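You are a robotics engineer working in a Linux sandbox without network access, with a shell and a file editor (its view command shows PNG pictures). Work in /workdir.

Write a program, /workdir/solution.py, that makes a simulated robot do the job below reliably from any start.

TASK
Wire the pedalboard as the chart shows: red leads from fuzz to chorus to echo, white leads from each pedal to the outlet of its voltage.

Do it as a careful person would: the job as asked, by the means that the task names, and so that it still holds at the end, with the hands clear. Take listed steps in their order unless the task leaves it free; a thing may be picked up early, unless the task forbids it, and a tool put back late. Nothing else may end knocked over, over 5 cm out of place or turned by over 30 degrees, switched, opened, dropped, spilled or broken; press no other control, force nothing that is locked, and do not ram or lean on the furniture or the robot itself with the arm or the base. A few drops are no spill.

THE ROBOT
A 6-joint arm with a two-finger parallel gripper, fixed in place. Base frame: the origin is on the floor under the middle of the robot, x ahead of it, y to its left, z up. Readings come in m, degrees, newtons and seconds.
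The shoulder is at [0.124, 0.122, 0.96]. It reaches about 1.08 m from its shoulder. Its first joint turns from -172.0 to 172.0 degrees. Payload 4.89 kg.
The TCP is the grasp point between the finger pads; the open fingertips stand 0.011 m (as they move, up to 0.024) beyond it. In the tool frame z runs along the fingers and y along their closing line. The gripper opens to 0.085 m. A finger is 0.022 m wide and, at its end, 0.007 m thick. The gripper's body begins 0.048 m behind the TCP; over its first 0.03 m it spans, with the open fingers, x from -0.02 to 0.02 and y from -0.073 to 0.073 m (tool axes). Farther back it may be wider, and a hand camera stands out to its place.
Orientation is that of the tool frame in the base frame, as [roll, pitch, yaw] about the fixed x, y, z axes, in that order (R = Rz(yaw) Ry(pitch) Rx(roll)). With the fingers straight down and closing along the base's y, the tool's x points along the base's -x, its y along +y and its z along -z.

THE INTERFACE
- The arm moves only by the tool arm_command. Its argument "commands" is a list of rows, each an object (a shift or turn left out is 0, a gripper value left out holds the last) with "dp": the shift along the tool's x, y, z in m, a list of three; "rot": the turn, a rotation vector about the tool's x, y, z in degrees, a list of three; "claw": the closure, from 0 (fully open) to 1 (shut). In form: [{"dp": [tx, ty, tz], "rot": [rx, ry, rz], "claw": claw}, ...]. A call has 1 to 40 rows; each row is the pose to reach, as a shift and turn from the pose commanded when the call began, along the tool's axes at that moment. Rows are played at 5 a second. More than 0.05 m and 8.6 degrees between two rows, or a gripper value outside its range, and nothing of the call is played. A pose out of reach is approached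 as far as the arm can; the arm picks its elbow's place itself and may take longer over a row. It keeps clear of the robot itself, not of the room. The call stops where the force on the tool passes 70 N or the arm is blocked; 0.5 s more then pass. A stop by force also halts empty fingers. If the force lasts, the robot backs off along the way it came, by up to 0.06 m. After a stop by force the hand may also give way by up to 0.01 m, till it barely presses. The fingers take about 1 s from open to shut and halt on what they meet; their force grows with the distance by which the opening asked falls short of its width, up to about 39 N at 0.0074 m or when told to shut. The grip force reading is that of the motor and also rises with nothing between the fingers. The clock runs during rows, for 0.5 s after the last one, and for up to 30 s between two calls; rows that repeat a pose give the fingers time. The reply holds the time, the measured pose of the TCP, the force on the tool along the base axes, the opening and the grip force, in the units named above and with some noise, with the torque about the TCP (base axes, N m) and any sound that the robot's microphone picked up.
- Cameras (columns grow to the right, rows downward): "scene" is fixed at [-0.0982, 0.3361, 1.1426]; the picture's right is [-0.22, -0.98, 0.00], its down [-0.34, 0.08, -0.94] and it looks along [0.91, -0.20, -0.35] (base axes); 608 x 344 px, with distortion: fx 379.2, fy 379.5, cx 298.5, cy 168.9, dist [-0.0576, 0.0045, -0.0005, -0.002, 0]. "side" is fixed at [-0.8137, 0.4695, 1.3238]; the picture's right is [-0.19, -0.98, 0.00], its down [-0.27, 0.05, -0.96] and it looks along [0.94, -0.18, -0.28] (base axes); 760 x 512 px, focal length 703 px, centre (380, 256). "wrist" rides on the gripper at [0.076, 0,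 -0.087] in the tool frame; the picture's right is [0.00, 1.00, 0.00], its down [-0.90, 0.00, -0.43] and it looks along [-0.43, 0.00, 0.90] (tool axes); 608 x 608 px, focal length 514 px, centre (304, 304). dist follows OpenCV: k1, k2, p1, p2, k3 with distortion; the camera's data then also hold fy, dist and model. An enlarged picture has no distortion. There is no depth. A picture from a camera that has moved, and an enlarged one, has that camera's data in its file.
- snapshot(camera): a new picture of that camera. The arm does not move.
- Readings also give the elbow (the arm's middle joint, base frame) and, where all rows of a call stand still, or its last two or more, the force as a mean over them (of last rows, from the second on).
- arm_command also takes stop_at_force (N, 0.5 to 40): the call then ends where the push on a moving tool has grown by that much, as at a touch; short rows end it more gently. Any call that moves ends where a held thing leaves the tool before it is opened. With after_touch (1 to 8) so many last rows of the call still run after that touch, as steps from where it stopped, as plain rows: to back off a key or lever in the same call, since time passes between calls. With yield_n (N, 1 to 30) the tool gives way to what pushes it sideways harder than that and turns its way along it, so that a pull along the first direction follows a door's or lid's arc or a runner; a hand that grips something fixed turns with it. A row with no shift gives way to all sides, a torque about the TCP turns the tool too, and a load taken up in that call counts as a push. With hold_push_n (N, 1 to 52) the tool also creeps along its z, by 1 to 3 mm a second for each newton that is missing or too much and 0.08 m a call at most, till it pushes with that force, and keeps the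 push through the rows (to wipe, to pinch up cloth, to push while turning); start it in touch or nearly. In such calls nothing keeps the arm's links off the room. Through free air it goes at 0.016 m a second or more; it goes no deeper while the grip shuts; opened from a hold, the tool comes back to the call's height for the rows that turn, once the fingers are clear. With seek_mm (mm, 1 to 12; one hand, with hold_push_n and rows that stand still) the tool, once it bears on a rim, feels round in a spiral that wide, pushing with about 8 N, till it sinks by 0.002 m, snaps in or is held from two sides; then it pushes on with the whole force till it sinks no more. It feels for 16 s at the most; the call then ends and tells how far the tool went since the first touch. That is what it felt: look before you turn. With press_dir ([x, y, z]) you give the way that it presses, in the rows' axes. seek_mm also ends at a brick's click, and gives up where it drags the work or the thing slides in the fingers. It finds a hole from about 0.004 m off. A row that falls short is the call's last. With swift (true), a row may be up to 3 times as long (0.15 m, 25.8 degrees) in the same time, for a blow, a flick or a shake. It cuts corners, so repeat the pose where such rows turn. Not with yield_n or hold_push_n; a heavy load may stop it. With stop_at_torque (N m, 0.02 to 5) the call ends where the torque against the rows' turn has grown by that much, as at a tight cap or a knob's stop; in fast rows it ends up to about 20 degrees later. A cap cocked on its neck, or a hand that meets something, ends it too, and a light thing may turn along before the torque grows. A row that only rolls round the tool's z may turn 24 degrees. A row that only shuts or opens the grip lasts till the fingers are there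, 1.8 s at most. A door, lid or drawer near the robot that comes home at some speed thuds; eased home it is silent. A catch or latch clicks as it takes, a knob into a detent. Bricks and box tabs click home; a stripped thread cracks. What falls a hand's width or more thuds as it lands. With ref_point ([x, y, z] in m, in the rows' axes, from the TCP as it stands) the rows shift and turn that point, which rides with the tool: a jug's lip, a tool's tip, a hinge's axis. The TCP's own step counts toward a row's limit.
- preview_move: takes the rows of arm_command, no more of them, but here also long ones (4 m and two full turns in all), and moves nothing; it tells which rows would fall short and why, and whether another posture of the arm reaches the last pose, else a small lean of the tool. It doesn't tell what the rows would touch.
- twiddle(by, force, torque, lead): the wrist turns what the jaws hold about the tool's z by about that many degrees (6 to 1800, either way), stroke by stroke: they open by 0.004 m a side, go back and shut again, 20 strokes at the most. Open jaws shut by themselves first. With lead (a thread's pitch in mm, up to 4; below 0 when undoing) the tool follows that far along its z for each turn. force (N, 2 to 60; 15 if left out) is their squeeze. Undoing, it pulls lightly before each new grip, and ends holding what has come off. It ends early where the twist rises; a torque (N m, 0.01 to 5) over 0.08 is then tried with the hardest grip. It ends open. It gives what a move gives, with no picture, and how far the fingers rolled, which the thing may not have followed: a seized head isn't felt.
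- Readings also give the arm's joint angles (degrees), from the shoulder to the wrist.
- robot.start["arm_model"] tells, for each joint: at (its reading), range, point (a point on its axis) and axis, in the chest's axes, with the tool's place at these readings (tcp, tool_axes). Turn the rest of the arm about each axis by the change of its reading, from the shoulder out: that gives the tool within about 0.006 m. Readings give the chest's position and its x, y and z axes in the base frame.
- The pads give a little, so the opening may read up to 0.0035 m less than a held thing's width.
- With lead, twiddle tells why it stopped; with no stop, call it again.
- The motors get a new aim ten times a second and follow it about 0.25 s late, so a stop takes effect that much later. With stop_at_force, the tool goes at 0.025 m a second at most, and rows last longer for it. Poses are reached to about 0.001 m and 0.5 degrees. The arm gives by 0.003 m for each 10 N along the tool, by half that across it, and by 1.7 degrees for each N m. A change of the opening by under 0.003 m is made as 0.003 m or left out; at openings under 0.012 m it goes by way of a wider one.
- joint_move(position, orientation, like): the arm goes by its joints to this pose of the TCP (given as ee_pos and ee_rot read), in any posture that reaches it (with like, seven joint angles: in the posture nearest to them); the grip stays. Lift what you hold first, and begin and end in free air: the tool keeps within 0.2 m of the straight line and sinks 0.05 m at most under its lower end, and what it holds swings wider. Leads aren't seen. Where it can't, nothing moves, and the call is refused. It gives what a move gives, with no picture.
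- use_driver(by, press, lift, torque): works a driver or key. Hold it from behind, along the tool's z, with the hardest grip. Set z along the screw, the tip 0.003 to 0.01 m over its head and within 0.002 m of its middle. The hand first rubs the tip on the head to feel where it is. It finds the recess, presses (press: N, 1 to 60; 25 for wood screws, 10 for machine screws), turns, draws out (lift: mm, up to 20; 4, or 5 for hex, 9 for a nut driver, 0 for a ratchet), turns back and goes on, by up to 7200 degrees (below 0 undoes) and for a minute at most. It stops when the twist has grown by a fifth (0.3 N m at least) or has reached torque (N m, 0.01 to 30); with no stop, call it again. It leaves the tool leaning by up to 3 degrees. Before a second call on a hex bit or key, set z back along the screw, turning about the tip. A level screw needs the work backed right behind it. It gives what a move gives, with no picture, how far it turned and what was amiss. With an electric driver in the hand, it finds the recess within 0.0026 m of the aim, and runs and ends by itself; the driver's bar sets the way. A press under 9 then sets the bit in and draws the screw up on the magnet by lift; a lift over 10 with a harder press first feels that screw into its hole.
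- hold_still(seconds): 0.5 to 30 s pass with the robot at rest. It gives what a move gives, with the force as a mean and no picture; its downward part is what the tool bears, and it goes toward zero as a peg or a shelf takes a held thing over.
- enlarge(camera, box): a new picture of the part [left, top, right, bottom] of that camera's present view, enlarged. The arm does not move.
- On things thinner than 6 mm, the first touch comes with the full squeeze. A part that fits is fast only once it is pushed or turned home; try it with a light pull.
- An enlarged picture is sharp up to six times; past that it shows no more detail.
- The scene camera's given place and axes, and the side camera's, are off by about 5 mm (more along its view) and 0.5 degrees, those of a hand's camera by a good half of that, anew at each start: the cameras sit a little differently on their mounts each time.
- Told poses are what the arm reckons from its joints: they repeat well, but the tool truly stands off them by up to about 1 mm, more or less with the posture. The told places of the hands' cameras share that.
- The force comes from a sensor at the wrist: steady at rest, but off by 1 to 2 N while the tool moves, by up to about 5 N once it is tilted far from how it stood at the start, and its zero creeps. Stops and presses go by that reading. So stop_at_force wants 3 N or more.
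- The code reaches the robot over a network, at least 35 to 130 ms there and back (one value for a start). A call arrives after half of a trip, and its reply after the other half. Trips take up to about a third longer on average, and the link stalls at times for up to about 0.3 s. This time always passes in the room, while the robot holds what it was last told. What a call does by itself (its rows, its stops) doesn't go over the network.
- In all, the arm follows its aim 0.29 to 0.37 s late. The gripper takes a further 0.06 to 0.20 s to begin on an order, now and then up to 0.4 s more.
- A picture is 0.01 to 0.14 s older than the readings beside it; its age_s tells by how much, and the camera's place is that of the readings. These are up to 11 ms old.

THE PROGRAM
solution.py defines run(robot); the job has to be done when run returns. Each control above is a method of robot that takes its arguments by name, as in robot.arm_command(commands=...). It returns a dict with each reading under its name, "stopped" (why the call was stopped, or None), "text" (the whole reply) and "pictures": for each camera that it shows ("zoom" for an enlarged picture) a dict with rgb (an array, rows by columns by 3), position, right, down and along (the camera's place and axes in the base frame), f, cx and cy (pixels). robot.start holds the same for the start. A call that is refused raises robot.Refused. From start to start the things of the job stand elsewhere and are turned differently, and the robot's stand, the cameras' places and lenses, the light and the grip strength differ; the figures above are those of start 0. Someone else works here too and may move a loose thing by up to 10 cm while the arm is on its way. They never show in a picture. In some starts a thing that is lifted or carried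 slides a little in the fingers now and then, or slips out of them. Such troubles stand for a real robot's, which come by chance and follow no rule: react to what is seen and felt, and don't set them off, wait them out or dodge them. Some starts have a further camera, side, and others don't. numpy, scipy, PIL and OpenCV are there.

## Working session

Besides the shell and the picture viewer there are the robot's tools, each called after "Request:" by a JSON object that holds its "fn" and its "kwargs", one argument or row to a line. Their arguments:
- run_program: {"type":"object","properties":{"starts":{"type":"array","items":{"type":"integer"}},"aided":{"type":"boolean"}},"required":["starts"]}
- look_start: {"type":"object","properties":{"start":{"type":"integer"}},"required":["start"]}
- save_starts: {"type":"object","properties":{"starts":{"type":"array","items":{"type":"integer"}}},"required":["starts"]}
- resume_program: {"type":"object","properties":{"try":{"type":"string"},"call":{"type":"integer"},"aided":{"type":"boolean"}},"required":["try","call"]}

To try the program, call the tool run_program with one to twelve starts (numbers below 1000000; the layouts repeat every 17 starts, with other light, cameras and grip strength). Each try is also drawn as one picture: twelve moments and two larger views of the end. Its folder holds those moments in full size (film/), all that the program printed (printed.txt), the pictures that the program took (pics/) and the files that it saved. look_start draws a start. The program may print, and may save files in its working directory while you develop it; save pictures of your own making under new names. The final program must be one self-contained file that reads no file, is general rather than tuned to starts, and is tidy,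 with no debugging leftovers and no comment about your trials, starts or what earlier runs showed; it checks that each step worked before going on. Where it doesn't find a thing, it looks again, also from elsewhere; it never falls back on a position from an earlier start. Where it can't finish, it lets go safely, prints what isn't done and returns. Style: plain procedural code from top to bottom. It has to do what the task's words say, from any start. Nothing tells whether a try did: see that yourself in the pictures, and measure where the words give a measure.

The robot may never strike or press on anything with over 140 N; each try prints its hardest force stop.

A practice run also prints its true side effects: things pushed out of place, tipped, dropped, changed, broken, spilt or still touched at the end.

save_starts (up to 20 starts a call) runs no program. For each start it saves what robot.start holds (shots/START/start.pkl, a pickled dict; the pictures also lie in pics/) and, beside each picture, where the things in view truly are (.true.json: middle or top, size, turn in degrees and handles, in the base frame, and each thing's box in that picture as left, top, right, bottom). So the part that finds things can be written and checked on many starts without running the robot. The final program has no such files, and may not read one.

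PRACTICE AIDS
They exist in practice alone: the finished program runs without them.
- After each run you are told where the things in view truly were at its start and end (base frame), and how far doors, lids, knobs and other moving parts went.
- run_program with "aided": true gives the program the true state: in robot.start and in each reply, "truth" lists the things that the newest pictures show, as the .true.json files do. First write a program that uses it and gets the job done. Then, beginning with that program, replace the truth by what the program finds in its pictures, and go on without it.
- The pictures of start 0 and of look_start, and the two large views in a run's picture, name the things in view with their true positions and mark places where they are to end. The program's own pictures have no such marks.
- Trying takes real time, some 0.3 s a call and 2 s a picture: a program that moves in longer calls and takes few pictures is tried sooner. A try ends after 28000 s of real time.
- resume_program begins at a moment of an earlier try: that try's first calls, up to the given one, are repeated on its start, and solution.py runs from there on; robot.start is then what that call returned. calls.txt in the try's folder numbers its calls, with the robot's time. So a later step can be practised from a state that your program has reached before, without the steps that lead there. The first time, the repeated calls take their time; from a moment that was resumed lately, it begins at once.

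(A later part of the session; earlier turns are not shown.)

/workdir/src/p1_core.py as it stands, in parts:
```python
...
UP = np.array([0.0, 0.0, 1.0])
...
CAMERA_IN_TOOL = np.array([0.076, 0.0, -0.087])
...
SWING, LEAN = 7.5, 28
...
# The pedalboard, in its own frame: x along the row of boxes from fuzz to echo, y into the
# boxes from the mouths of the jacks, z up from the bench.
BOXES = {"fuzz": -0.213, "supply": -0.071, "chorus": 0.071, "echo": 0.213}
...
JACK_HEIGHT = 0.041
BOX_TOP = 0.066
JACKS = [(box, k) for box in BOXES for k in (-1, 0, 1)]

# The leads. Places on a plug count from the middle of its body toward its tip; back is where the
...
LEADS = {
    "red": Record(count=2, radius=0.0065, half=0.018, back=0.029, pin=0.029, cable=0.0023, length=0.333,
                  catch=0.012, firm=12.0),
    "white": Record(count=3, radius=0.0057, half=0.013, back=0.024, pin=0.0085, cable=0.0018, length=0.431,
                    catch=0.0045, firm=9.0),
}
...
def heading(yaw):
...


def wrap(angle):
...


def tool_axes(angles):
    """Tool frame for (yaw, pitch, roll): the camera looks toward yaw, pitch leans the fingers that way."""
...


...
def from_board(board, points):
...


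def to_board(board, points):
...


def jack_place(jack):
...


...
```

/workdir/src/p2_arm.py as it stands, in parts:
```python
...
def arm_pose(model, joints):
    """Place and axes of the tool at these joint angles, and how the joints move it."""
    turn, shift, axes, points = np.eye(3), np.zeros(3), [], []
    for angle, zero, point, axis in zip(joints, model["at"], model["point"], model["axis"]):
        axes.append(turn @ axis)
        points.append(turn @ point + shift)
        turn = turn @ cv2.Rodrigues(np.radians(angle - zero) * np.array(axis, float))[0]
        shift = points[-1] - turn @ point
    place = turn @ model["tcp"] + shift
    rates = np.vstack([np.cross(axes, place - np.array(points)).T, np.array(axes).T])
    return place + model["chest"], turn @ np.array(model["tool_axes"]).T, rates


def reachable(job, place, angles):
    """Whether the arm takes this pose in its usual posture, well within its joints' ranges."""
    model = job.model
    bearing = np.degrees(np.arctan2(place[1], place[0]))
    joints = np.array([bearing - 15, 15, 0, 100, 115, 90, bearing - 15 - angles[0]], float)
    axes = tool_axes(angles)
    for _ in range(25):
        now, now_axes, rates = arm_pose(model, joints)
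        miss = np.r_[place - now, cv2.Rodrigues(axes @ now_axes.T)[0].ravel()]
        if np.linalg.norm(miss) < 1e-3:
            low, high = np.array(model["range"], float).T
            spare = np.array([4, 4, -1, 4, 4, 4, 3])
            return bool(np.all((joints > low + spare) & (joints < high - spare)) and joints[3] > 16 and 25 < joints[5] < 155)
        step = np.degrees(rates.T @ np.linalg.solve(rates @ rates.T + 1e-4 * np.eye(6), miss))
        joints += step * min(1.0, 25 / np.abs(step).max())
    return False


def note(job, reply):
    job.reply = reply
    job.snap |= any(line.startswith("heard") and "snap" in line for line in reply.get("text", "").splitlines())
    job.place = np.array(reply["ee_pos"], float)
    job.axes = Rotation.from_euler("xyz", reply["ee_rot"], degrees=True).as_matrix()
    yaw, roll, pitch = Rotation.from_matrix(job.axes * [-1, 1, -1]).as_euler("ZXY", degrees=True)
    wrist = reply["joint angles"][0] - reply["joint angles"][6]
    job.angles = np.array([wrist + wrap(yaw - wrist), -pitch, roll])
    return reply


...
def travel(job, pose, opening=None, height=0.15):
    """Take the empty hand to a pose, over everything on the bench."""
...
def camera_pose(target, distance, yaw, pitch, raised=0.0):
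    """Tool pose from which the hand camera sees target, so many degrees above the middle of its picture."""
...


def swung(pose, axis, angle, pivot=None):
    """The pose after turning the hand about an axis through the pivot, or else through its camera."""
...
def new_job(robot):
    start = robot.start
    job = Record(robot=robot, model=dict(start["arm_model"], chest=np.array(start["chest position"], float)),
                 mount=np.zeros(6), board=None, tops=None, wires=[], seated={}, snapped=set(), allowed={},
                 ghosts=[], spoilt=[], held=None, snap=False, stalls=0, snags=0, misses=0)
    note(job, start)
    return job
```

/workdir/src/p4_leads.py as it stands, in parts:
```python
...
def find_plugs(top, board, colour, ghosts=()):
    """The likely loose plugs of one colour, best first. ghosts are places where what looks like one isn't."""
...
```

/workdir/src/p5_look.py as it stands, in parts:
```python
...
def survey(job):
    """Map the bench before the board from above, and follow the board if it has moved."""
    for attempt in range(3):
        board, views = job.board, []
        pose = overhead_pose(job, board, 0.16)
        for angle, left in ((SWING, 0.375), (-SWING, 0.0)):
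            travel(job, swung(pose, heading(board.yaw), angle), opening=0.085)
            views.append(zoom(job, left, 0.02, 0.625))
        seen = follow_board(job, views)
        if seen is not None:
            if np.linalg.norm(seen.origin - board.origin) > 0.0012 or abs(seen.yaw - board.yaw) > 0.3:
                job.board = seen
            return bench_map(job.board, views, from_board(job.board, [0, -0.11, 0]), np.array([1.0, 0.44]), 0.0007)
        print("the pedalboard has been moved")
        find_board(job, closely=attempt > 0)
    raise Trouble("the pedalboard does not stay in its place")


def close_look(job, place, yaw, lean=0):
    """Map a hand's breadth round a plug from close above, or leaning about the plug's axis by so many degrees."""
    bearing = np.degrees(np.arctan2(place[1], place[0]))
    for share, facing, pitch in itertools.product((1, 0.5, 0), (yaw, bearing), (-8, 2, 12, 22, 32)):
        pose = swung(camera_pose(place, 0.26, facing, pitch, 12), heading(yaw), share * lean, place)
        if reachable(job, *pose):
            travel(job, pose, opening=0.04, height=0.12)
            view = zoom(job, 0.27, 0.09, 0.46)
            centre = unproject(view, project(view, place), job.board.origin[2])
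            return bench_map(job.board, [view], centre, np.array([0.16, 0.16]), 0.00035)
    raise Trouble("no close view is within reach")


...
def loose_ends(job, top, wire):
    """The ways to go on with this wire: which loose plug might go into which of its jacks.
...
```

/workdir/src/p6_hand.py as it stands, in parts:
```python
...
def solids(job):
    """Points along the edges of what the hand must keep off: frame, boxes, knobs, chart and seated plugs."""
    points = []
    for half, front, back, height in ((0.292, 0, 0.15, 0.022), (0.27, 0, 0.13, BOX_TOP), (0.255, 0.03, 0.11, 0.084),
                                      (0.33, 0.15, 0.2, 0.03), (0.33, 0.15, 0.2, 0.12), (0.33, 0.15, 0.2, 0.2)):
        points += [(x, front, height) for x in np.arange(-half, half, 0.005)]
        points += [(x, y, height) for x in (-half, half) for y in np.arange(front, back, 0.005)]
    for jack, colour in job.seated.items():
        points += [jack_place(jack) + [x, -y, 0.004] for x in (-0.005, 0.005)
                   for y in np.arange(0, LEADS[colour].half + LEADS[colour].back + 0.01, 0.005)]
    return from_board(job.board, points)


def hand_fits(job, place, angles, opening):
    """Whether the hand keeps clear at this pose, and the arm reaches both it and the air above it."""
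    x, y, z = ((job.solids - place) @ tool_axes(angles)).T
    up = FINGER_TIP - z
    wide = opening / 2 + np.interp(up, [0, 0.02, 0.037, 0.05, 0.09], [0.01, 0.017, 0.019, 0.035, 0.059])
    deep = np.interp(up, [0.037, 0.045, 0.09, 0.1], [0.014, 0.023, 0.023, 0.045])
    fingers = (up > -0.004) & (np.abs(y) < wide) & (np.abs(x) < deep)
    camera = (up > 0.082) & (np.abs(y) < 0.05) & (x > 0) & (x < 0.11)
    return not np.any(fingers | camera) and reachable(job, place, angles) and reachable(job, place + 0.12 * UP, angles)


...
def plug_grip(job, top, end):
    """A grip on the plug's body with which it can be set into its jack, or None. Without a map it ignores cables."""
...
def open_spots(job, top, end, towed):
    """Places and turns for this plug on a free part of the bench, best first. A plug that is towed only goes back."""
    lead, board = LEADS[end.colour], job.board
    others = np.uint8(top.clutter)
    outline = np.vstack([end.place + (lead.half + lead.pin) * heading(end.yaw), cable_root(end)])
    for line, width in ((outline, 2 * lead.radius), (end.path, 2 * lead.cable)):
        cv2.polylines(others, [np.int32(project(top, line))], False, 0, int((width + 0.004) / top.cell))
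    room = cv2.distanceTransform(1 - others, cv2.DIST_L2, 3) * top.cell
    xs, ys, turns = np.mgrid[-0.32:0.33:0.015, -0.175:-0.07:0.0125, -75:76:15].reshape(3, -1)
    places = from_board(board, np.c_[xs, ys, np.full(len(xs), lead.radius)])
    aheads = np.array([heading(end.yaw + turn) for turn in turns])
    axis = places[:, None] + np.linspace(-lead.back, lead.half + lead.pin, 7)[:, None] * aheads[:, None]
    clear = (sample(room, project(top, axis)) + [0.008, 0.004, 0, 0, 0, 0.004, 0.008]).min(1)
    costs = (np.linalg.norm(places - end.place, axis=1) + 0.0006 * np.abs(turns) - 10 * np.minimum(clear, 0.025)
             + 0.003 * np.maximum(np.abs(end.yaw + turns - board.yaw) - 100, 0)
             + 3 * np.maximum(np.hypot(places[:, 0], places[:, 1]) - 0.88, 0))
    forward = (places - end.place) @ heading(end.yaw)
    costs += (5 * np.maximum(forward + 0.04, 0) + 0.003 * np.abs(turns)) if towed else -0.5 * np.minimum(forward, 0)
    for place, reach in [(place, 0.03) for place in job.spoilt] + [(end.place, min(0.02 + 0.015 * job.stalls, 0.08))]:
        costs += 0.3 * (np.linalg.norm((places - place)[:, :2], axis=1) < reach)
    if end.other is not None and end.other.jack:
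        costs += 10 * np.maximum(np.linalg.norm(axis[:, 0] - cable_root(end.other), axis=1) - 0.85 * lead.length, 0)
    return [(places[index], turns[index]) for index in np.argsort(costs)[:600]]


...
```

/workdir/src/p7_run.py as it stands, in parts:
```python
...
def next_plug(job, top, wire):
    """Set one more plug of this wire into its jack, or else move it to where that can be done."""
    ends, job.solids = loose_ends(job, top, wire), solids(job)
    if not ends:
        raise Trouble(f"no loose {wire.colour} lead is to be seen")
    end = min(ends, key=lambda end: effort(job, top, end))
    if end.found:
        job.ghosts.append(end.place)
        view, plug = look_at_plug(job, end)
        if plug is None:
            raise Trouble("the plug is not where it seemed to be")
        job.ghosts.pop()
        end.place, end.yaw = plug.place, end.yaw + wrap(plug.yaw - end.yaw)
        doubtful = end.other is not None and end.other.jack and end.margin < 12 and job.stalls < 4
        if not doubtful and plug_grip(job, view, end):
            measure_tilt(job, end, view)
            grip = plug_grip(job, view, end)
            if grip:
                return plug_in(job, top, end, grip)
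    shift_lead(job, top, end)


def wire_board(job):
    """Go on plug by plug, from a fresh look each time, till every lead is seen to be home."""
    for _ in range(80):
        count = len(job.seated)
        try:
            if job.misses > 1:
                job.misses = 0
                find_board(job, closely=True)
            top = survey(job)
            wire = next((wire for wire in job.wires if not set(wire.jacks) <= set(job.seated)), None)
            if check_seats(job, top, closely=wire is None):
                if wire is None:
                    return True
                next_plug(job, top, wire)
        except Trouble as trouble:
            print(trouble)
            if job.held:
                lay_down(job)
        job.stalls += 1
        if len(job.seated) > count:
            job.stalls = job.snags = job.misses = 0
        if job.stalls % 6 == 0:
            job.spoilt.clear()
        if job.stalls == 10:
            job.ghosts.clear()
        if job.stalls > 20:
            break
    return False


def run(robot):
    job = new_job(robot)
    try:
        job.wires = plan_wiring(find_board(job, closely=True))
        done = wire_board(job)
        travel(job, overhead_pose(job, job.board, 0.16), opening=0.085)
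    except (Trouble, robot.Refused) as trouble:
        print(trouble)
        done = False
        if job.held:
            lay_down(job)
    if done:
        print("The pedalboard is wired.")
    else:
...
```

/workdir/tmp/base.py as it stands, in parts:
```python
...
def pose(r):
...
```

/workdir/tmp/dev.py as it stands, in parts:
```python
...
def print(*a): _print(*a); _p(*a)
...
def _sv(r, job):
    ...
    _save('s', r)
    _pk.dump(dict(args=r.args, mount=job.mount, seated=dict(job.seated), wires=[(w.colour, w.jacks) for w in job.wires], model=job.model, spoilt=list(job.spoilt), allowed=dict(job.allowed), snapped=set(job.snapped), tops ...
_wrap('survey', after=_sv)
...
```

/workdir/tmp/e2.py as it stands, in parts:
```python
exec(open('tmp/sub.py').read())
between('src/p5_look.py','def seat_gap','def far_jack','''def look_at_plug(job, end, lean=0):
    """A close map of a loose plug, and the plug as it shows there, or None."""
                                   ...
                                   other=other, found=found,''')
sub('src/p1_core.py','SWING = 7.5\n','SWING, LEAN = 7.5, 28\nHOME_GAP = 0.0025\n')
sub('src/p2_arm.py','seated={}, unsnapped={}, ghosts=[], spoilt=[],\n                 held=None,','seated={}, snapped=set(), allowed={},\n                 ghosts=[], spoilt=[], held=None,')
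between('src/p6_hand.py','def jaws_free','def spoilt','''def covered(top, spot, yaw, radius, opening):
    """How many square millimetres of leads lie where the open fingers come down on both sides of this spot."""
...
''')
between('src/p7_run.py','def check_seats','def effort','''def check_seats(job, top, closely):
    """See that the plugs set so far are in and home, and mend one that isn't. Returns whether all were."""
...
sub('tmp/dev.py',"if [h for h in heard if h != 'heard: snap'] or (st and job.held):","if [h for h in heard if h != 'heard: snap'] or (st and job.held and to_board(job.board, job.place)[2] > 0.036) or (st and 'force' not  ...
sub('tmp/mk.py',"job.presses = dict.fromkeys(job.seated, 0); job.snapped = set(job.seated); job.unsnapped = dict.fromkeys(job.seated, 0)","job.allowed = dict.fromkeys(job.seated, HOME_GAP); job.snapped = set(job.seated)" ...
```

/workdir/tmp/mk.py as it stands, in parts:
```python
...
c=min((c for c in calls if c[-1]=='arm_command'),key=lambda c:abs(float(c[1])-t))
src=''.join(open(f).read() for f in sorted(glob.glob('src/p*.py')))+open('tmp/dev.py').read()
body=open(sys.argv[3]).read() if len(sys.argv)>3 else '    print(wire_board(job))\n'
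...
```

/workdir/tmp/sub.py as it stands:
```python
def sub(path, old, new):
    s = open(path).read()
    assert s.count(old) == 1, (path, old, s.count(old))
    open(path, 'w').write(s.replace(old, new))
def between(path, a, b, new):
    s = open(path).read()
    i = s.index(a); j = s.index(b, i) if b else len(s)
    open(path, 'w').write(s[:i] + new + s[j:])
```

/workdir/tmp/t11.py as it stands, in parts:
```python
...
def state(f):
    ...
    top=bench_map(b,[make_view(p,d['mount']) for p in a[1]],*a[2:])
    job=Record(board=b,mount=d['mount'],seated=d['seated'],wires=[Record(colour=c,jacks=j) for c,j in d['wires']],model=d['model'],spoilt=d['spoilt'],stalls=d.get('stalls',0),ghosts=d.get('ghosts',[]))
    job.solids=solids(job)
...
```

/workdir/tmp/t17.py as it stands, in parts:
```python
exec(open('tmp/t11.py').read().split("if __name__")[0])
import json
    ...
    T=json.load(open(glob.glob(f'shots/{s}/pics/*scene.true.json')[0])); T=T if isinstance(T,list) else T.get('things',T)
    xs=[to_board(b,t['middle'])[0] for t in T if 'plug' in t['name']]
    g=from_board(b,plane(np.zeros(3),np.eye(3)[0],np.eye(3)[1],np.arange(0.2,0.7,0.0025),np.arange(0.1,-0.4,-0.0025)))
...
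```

View /workdir/tmp/a.png

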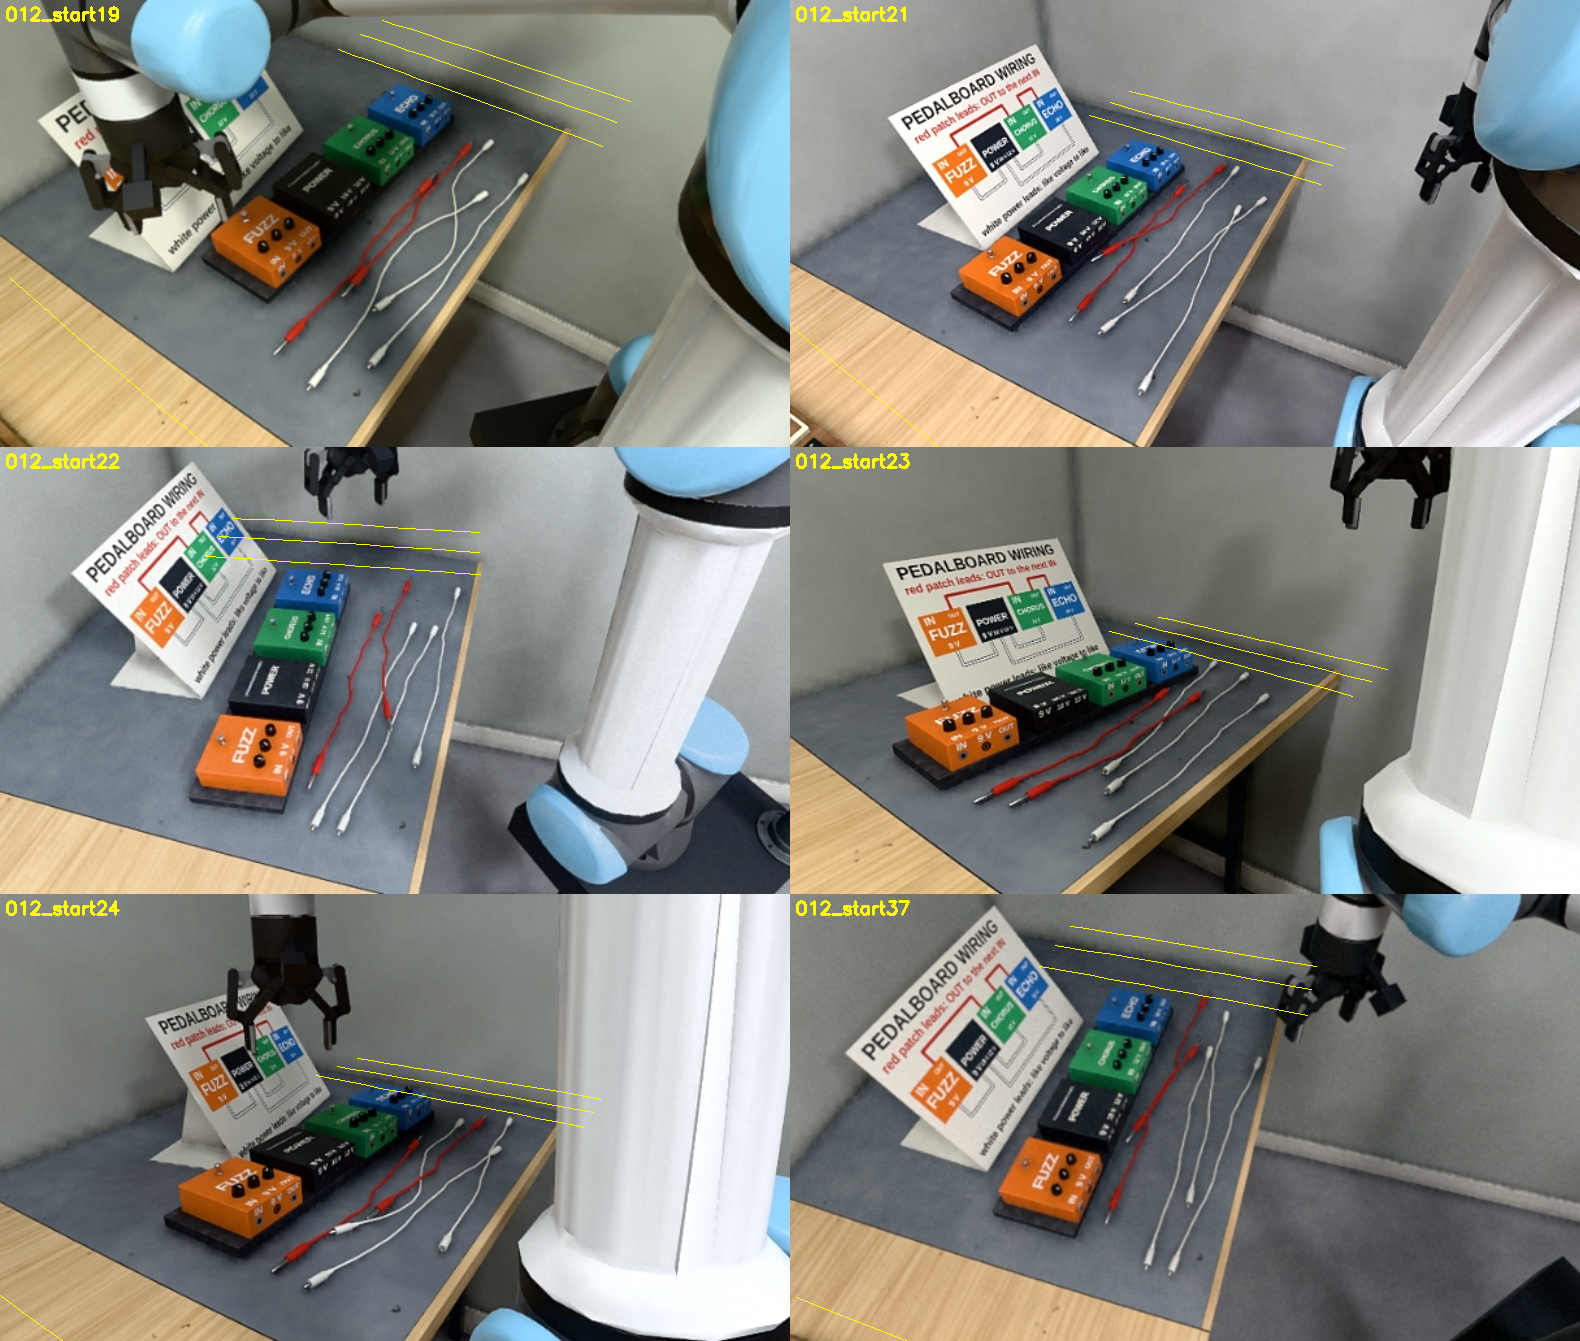

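```bash
cd /workdir && head -c 500 shots/0/pics/*scene.true.json; echo; sed -i "s/t\['middle'\]/t.get('middle', t.get('pos', t.get('at', t.get('xyz'))))/" tmp/t17.py
```

```text
{"time_s": 0.0, "things": [{"name": "patch lead", "centre": [0.753, 0.2, 0.743], "corners": [[0.632, 0.313, 0.747], [0.873, 0.087, 0.747], [0.873, 0.087, 0.747], [0.632, 0.313, 0.747]], "top_z": 0.747, "box": [236, 174, 311, 224]}, {"name": "patch plug", "centre": [0.606, 0.337, 0.746], "size": [0.013, 0.013, 0.076], "yaw": 49.0, "tilt": 90, "foot_top_z": [0.74, 0.753], "box": [211, 223, 237, 242]}, {"name": "patch plug", "centre": [0.9, 0.063, 0.746], "size": [0.013, 0.013, 0.076], "yaw": 49.0,
```

```bash
cd /workdir && sed -i "s/t.get('middle', t.get('pos', t.get('at', t.get('xyz'))))/t['centre']/" tmp/t17.py && python3 tmp/t17.py
```

```text
{'at': [27.94, 5.84, 0.0, 94.73, 100.56, 89.98, 27.9], 'range': [[-170.0, 170.0], [-95.0, 112.0], [0.0, 0.0], [2.0, 164.0], [-66.0, 273.0], [-170.0, 170.0], [-175.0, 175.0]], 'point': [[0.06, 0.0, 0.0], [-0.0047, 0.1219, 0.0], [-0.0047, 0.1219, 0.0], [0.095, 0.0265, 0.4228], [0.4354, 0.207, 0.3509], [0.3759, 0.3192, 0.3509], [0.4642, 0.3661, 0.2509]], 'axis': [[0.0, 0.0, 1.0], [-0.4685, 0.8835, 0.0], [0.0, 0.0, 0.0], [-0.4685, 0.8835, 0.0], [0.4685, -0.8835, 0.0], [-0.8835, -0.4685, 0.0002], [-0.0003, 0.0001, -1.0]], 'slides': [False, False, False, False, False, False, False], 'tcp': [0.4642, 0.3661, 0.1088], 'tool_axes': [[-1.0, -0.0006, 0.0003], [-0.0006, 1.0, 0.0001], [-0.0003, 0.0001, -1.0]]}
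```

View /workdir/tmp/a.png

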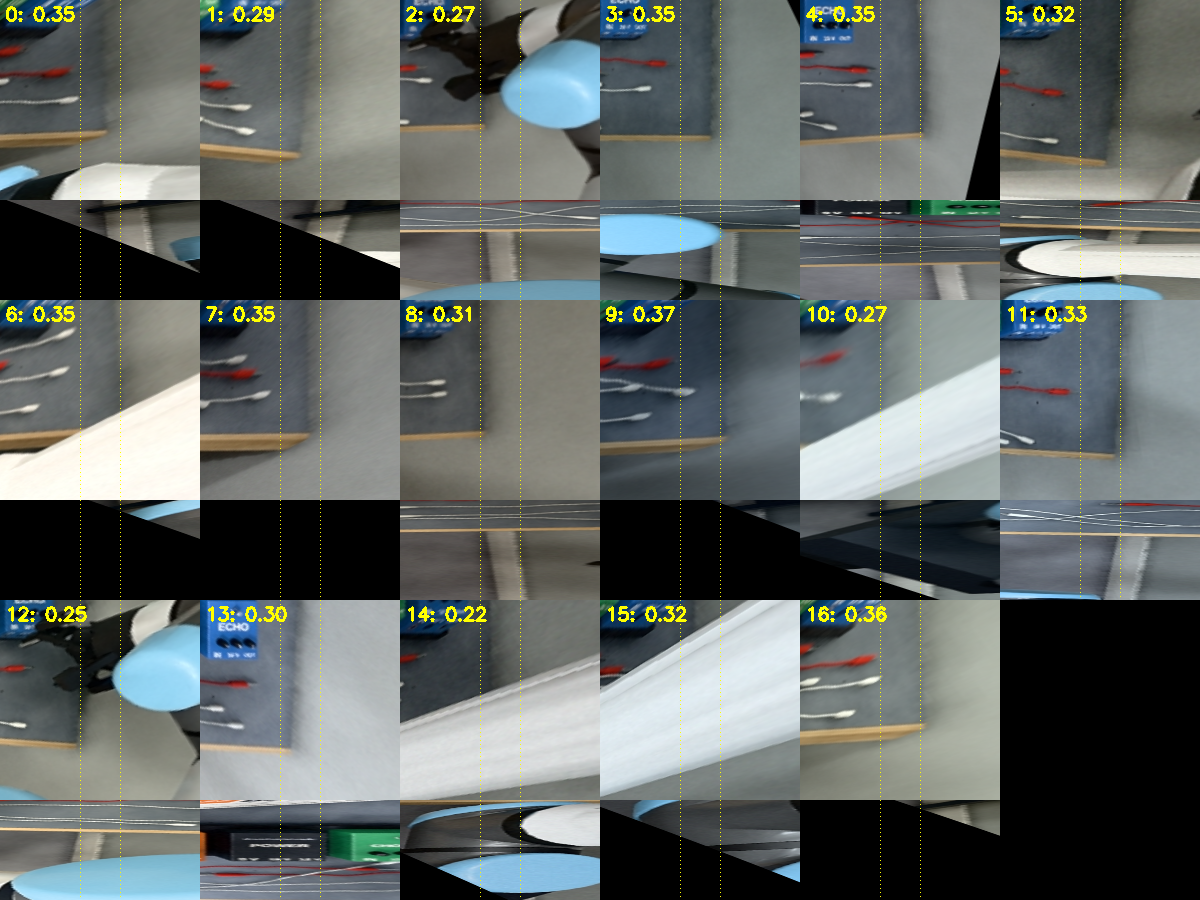

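```bash
cd /workdir && cat > tmp/e3.py <<'E'
exec(open('tmp/sub.py').read())
sub('src/p2_arm.py','''"""Place and axes of the tool at these joint angles, and how the joints move it."""''','''"""Place and axes of the tool at these joint angles, how the joints move it, and where they are."""''')
sub('src/p2_arm.py','''turn @ np.array(model["tool_axes"]).T, rates
''','''turn @ np.array(model["tool_axes"]).T, rates, np.array(points) + model["chest"]
''')
between('src/p2_arm.py','def reachable','def note','''def off_wall(job, place, axes, joint_places):
    """Whether wrist, hand and camera stay short of the wall at the bench's end."""
    parts = np.vstack([joint_places[4:], place - 0.25 * axes[:, 2], place + axes @ CAMERA_IN_TOOL])
    return job.board is None or np.all(to_board(job.board, parts)[:, 0] + [0.08, 0.06, 0.07, 0.07, 0.03] < job.wall)


def reachable(job, place, angles):
    """Whether the arm takes this pose in its usual posture, well within its joints' ranges and off the wall."""
    model = job.model
    bearing = np.degrees(np.arctan2(place[1], place[0]))
    joints = np.array([bearing - 15, 15, 0, 100, 115, 90, bearing - 15 - angles[0]], float)
    axes = tool_axes(angles)
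    for _ in range(25):
        now, now_axes, rates, joint_places = arm_pose(model, joints)
        miss = np.r_[place - now, cv2.Rodrigues(axes @ now_axes.T)[0].ravel()]
        if np.linalg.norm(miss) < 1e-3:
            low, high = np.array(model["range"], float).T
            spare = np.array([4, 4, -1, 4, 4, 4, 3])
            return bool(np.all((joints > low + spare) & (joints < high - spare)) and joints[3] > 16
                        and 25 < joints[5] < 155 and off_wall(job, place, axes, joint_places))
        step = np.degrees(rates.T @ np.linalg.solve(rates @ rates.T + 1e-4 * np.eye(6), miss))
        joints += step * min(1.0, 25 / np.abs(step).max())
    return False


''')
sub('src/p2_arm.py','board=None, tops=None,','board=None, wall=WALL_LEAST, tops=None,')
sub('src/p1_core.py','BOX_TOP = 0.066\n','BOX_TOP = 0.066\nWALL_LEAST, WALL_MARGIN = 0.40, 0.11\n')
sub('src/p1_core.py','''# boxes from the mouths of the jacks, z up from the bench.''','''# boxes from the mouths of the jacks, z up from the bench. The bench ends at a wall beyond the echo,
# which is at least so far along x, and at least that margin beyond the leads as they are laid out.''')
sub('src/p6_hand.py','''def hand_fits(job, place, angles, opening):
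    """Whether the hand keeps clear at this pose, and the arm reaches both it and the air above it."""''','''def hand_fits(job, place, angles, opening, headroom=0.12):
    """Whether the hand keeps clear at this pose, and the arm reaches both it and the air above it."""''')
sub('src/p6_hand.py','reachable(job, place + 0.12 * UP, angles)','reachable(job, place + headroom * UP, angles)')
sub('src/p6_hand.py','(0.33, 0.15, 0.2, 0.03), (0.33, 0.15, 0.2, 0.12), (0.33, 0.15, 0.2, 0.2)):','*[(0.33, 0.15 + 0.2 * height, 0.25, height) for height in np.arange(0.03, 0.34, 0.05)]):')
sub('src/p5_look.py','''        if reachable(job, *pose):
            travel(job, pose, opening=0.04, height=0.12)''','''        if hand_fits(job, *pose, 0.04, headroom=0.0):
            travel(job, pose, opening=0.04, height=0.12)''')
sub('src/p5_look.py','''                job.board = seen
''','''                job.board = seen
            job.solids = solids(job)
''')
sub('src/p7_run.py','ends, job.solids = loose_ends(job, top, wire), solids(job)','ends = loose_ends(job, top, wire)')
sub('src/p7_run.py','''    for _ in range(80):
        count''','''    for turn in range(80):
        count''')
sub('src/p7_run.py','''            top = survey(job)
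''','''            top = survey(job)
            if turn == 0:
                plugs = [plug for colour in LEADS for plug in find_plugs(top, job.board, colour) if plug.score > 0.78]
                job.wall = max([job.wall] + [to_board(job.board, plug.place)[0] + WALL_MARGIN for plug in plugs])
''')
sub('src/p6_hand.py','np.mgrid[-0.32:0.33:0.015,','np.mgrid[-0.3:0.31:0.015,')
sub('tmp/dev.py','allowed=dict(job.allowed), ','allowed=dict(job.allowed), wall=job.wall, ')
sub('tmp/t11.py',"job=Record(board=b,","job=Record(board=b,wall=d.get('wall',0.46),")
sub('tmp/mk.py',"    job.wires =","    job.wall = {float(d.get('wall',0.44))!r}\n    job.wires =")
E
python3 tmp/e3.py && ./build.sh dev && cat > tmp/t18.py <<'E'
exec(open('tmp/t11.py').read().split("if __name__")[0])
import json
for run in sys.argv[1:]:
    job,top=state(f'runs/{run}/01s.pkl')
    plugs=[p for c in LEADS for p in find_plugs(top,job.board,c) if p.score>0.78]
    job.wall=max([0.4]+[to_board(job.board,p.place)[0]+WALL_MARGIN for p in plugs]); out=[]
    for p in sorted(plugs,key=lambda p:-to_board(job.board,p.place)[0])[:2]:
        e=Record(colour=p.colour,place=p.place,yaw=job.board.yaw+wrap(p.yaw-job.board.yaw),tilt=0.,jack=('echo',0),found=True)
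        g=plug_grip(job,None,e)
        leans=[]
        for lean in (0,LEAN,-LEAN):
            bearing=np.degrees(np.arctan2(e.place[1],e.place[0]))
            leans.append(next(((sh,f==bearing,pi) for sh,f,pi in itertools.product((1,0.5,0),(e.yaw,bearing),(-8,2,12,22,32)) if hand_fits(job,*swung(camera_pose(e.place,0.26,f,pi,12),heading(e.yaw),sh*lean,e.place),0.04,0.0)),None))
        out.append((int(1000*to_board(job.board,p.place)[0]),g and int(g.pose[1][1]),[l and (l[0],int(l[1]),l[2]) for l in leans]))
    job.wall=0.4
    tours=[next((i for i,pose in enumerate([camera_pose(from_board(job.board,jack_place((box,0))),d,job.board.yaw+turn*sh,pi-less) for less in (0,10,-10) for sh in (1,0,-1)]) if reachable(job,*pose)),None) for box,turn,pi,d in [("echo",22,30,0.2),("chorus",-30,15,0.18),("supply",30,15,0.18)]]
    print(run[4:],len(plugs),out,tours)
E
python3 tmp/t18.py 012_start{19,21,22,23,24,37} 011_start{17,18,20,29}
```

```text
1278 solution.py
start19 10 [(261, 3, [(1, 0, 2), (1, 0, -8), (1, 0, 2)]), (217, 3, [(1, 0, -8), (1, 0, -8), (1, 0, -8)])] [0, 0, 0]
start21 10 [(356, 3, [(1, 0, 12), (1, 0, 2), (1, 0, 32)]), (340, 3, [(1, 0, 12), (1, 0, 2), (1, 1, 32)])] [0, 0, 0]
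start22 10 [(315, 3, [(1, 0, 2), (1, 0, 2), (1, 0, 2)]), (311, 3, [(1, 0, 2), (1, 0, 2), (1, 0, 2)])] [0, 0, 0]
start23 10 [(356, None, [(1, 0, 22), (1, 0, 12), (0.5, 0, 32)]), (339, 11, [(1, 0, 12), (1, 0, 2), (1, 0, 32)])] [0, 0, 0]
start24 10 [(349, 3, [(1, 0, 2), (1, 0, 2), (1, 0, 2)]), (305, 3, [(1, 0, -8), (1, 0, -8), (1, 0, 12)])] [0, 0, 0]
start37 10 [(342, 11, [(1, 0, 12), (1, 0, 2), (1, 1, 32)]), (310, 3, [(1, 0, 2), (1, 0, 2), (1, 0, 22)])] [0, 0, 0]
start17 11 [(348, 3, [(1, 0, 2), (1, 0, 2), (1, 0, 22)]), (319, 3, [(1, 0, 2), (1, 0, 2), (1, 0, 32)])] [0, 0, 0]
start18 11 [(301, 3, [(1, 0, 2), (1, 0, -8), (1, 0, 22)]), (291, 3, [(1, 0, 2), (1, 0, 2), (1, 0, 22)])] [0, 0, 0]
start20 10 [(343, 11, [(1, 0, 12), (1, 0, 2), (1, 1, 32)]), (310, 3, [(1, 0, 2), (1, 0, 2), (1, 0, 22)])] [0, 0, 0]
start29 12 [(243, 3, [(1, 0, -8), (1, 0, -8), (1, 0, 2)]), (233, 3, [(1, 0, -8), (1, 0, -8), (1, 0, 2)])] [0, 0, 0]
```

```bash
cd /workdir && python3 - <<'E'
exec(open('tmp/sub.py').read())
sub('src/p7_run.py','''                plugs = [plug for colour in LEADS for plug in find_plugs(top, job.board, colour) if plug.score > 0.78]
                job.wall = max([job.wall] + [to_board(job.board, plug.place)[0] + WALL_MARGIN for plug in plugs])
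''','''                job.wall = wall_place(top, job.board)
''')
sub('src/p5_look.py','def close_look','''def wall_place(top, board):
    """How far along the board the wall is at least, by the leads as they are laid out."""
    plugs = [plug for colour, lead in LEADS.items() for plug in find_plugs(top, board, colour)[:2 * lead.count]]
    return max([WALL_LEAST] + [to_board(board, plug.place)[0] + WALL_MARGIN for plug in plugs if plug.score > 0.78])


def close_look''')
E
./build.sh dev
```

```text
1283 solution.py
```

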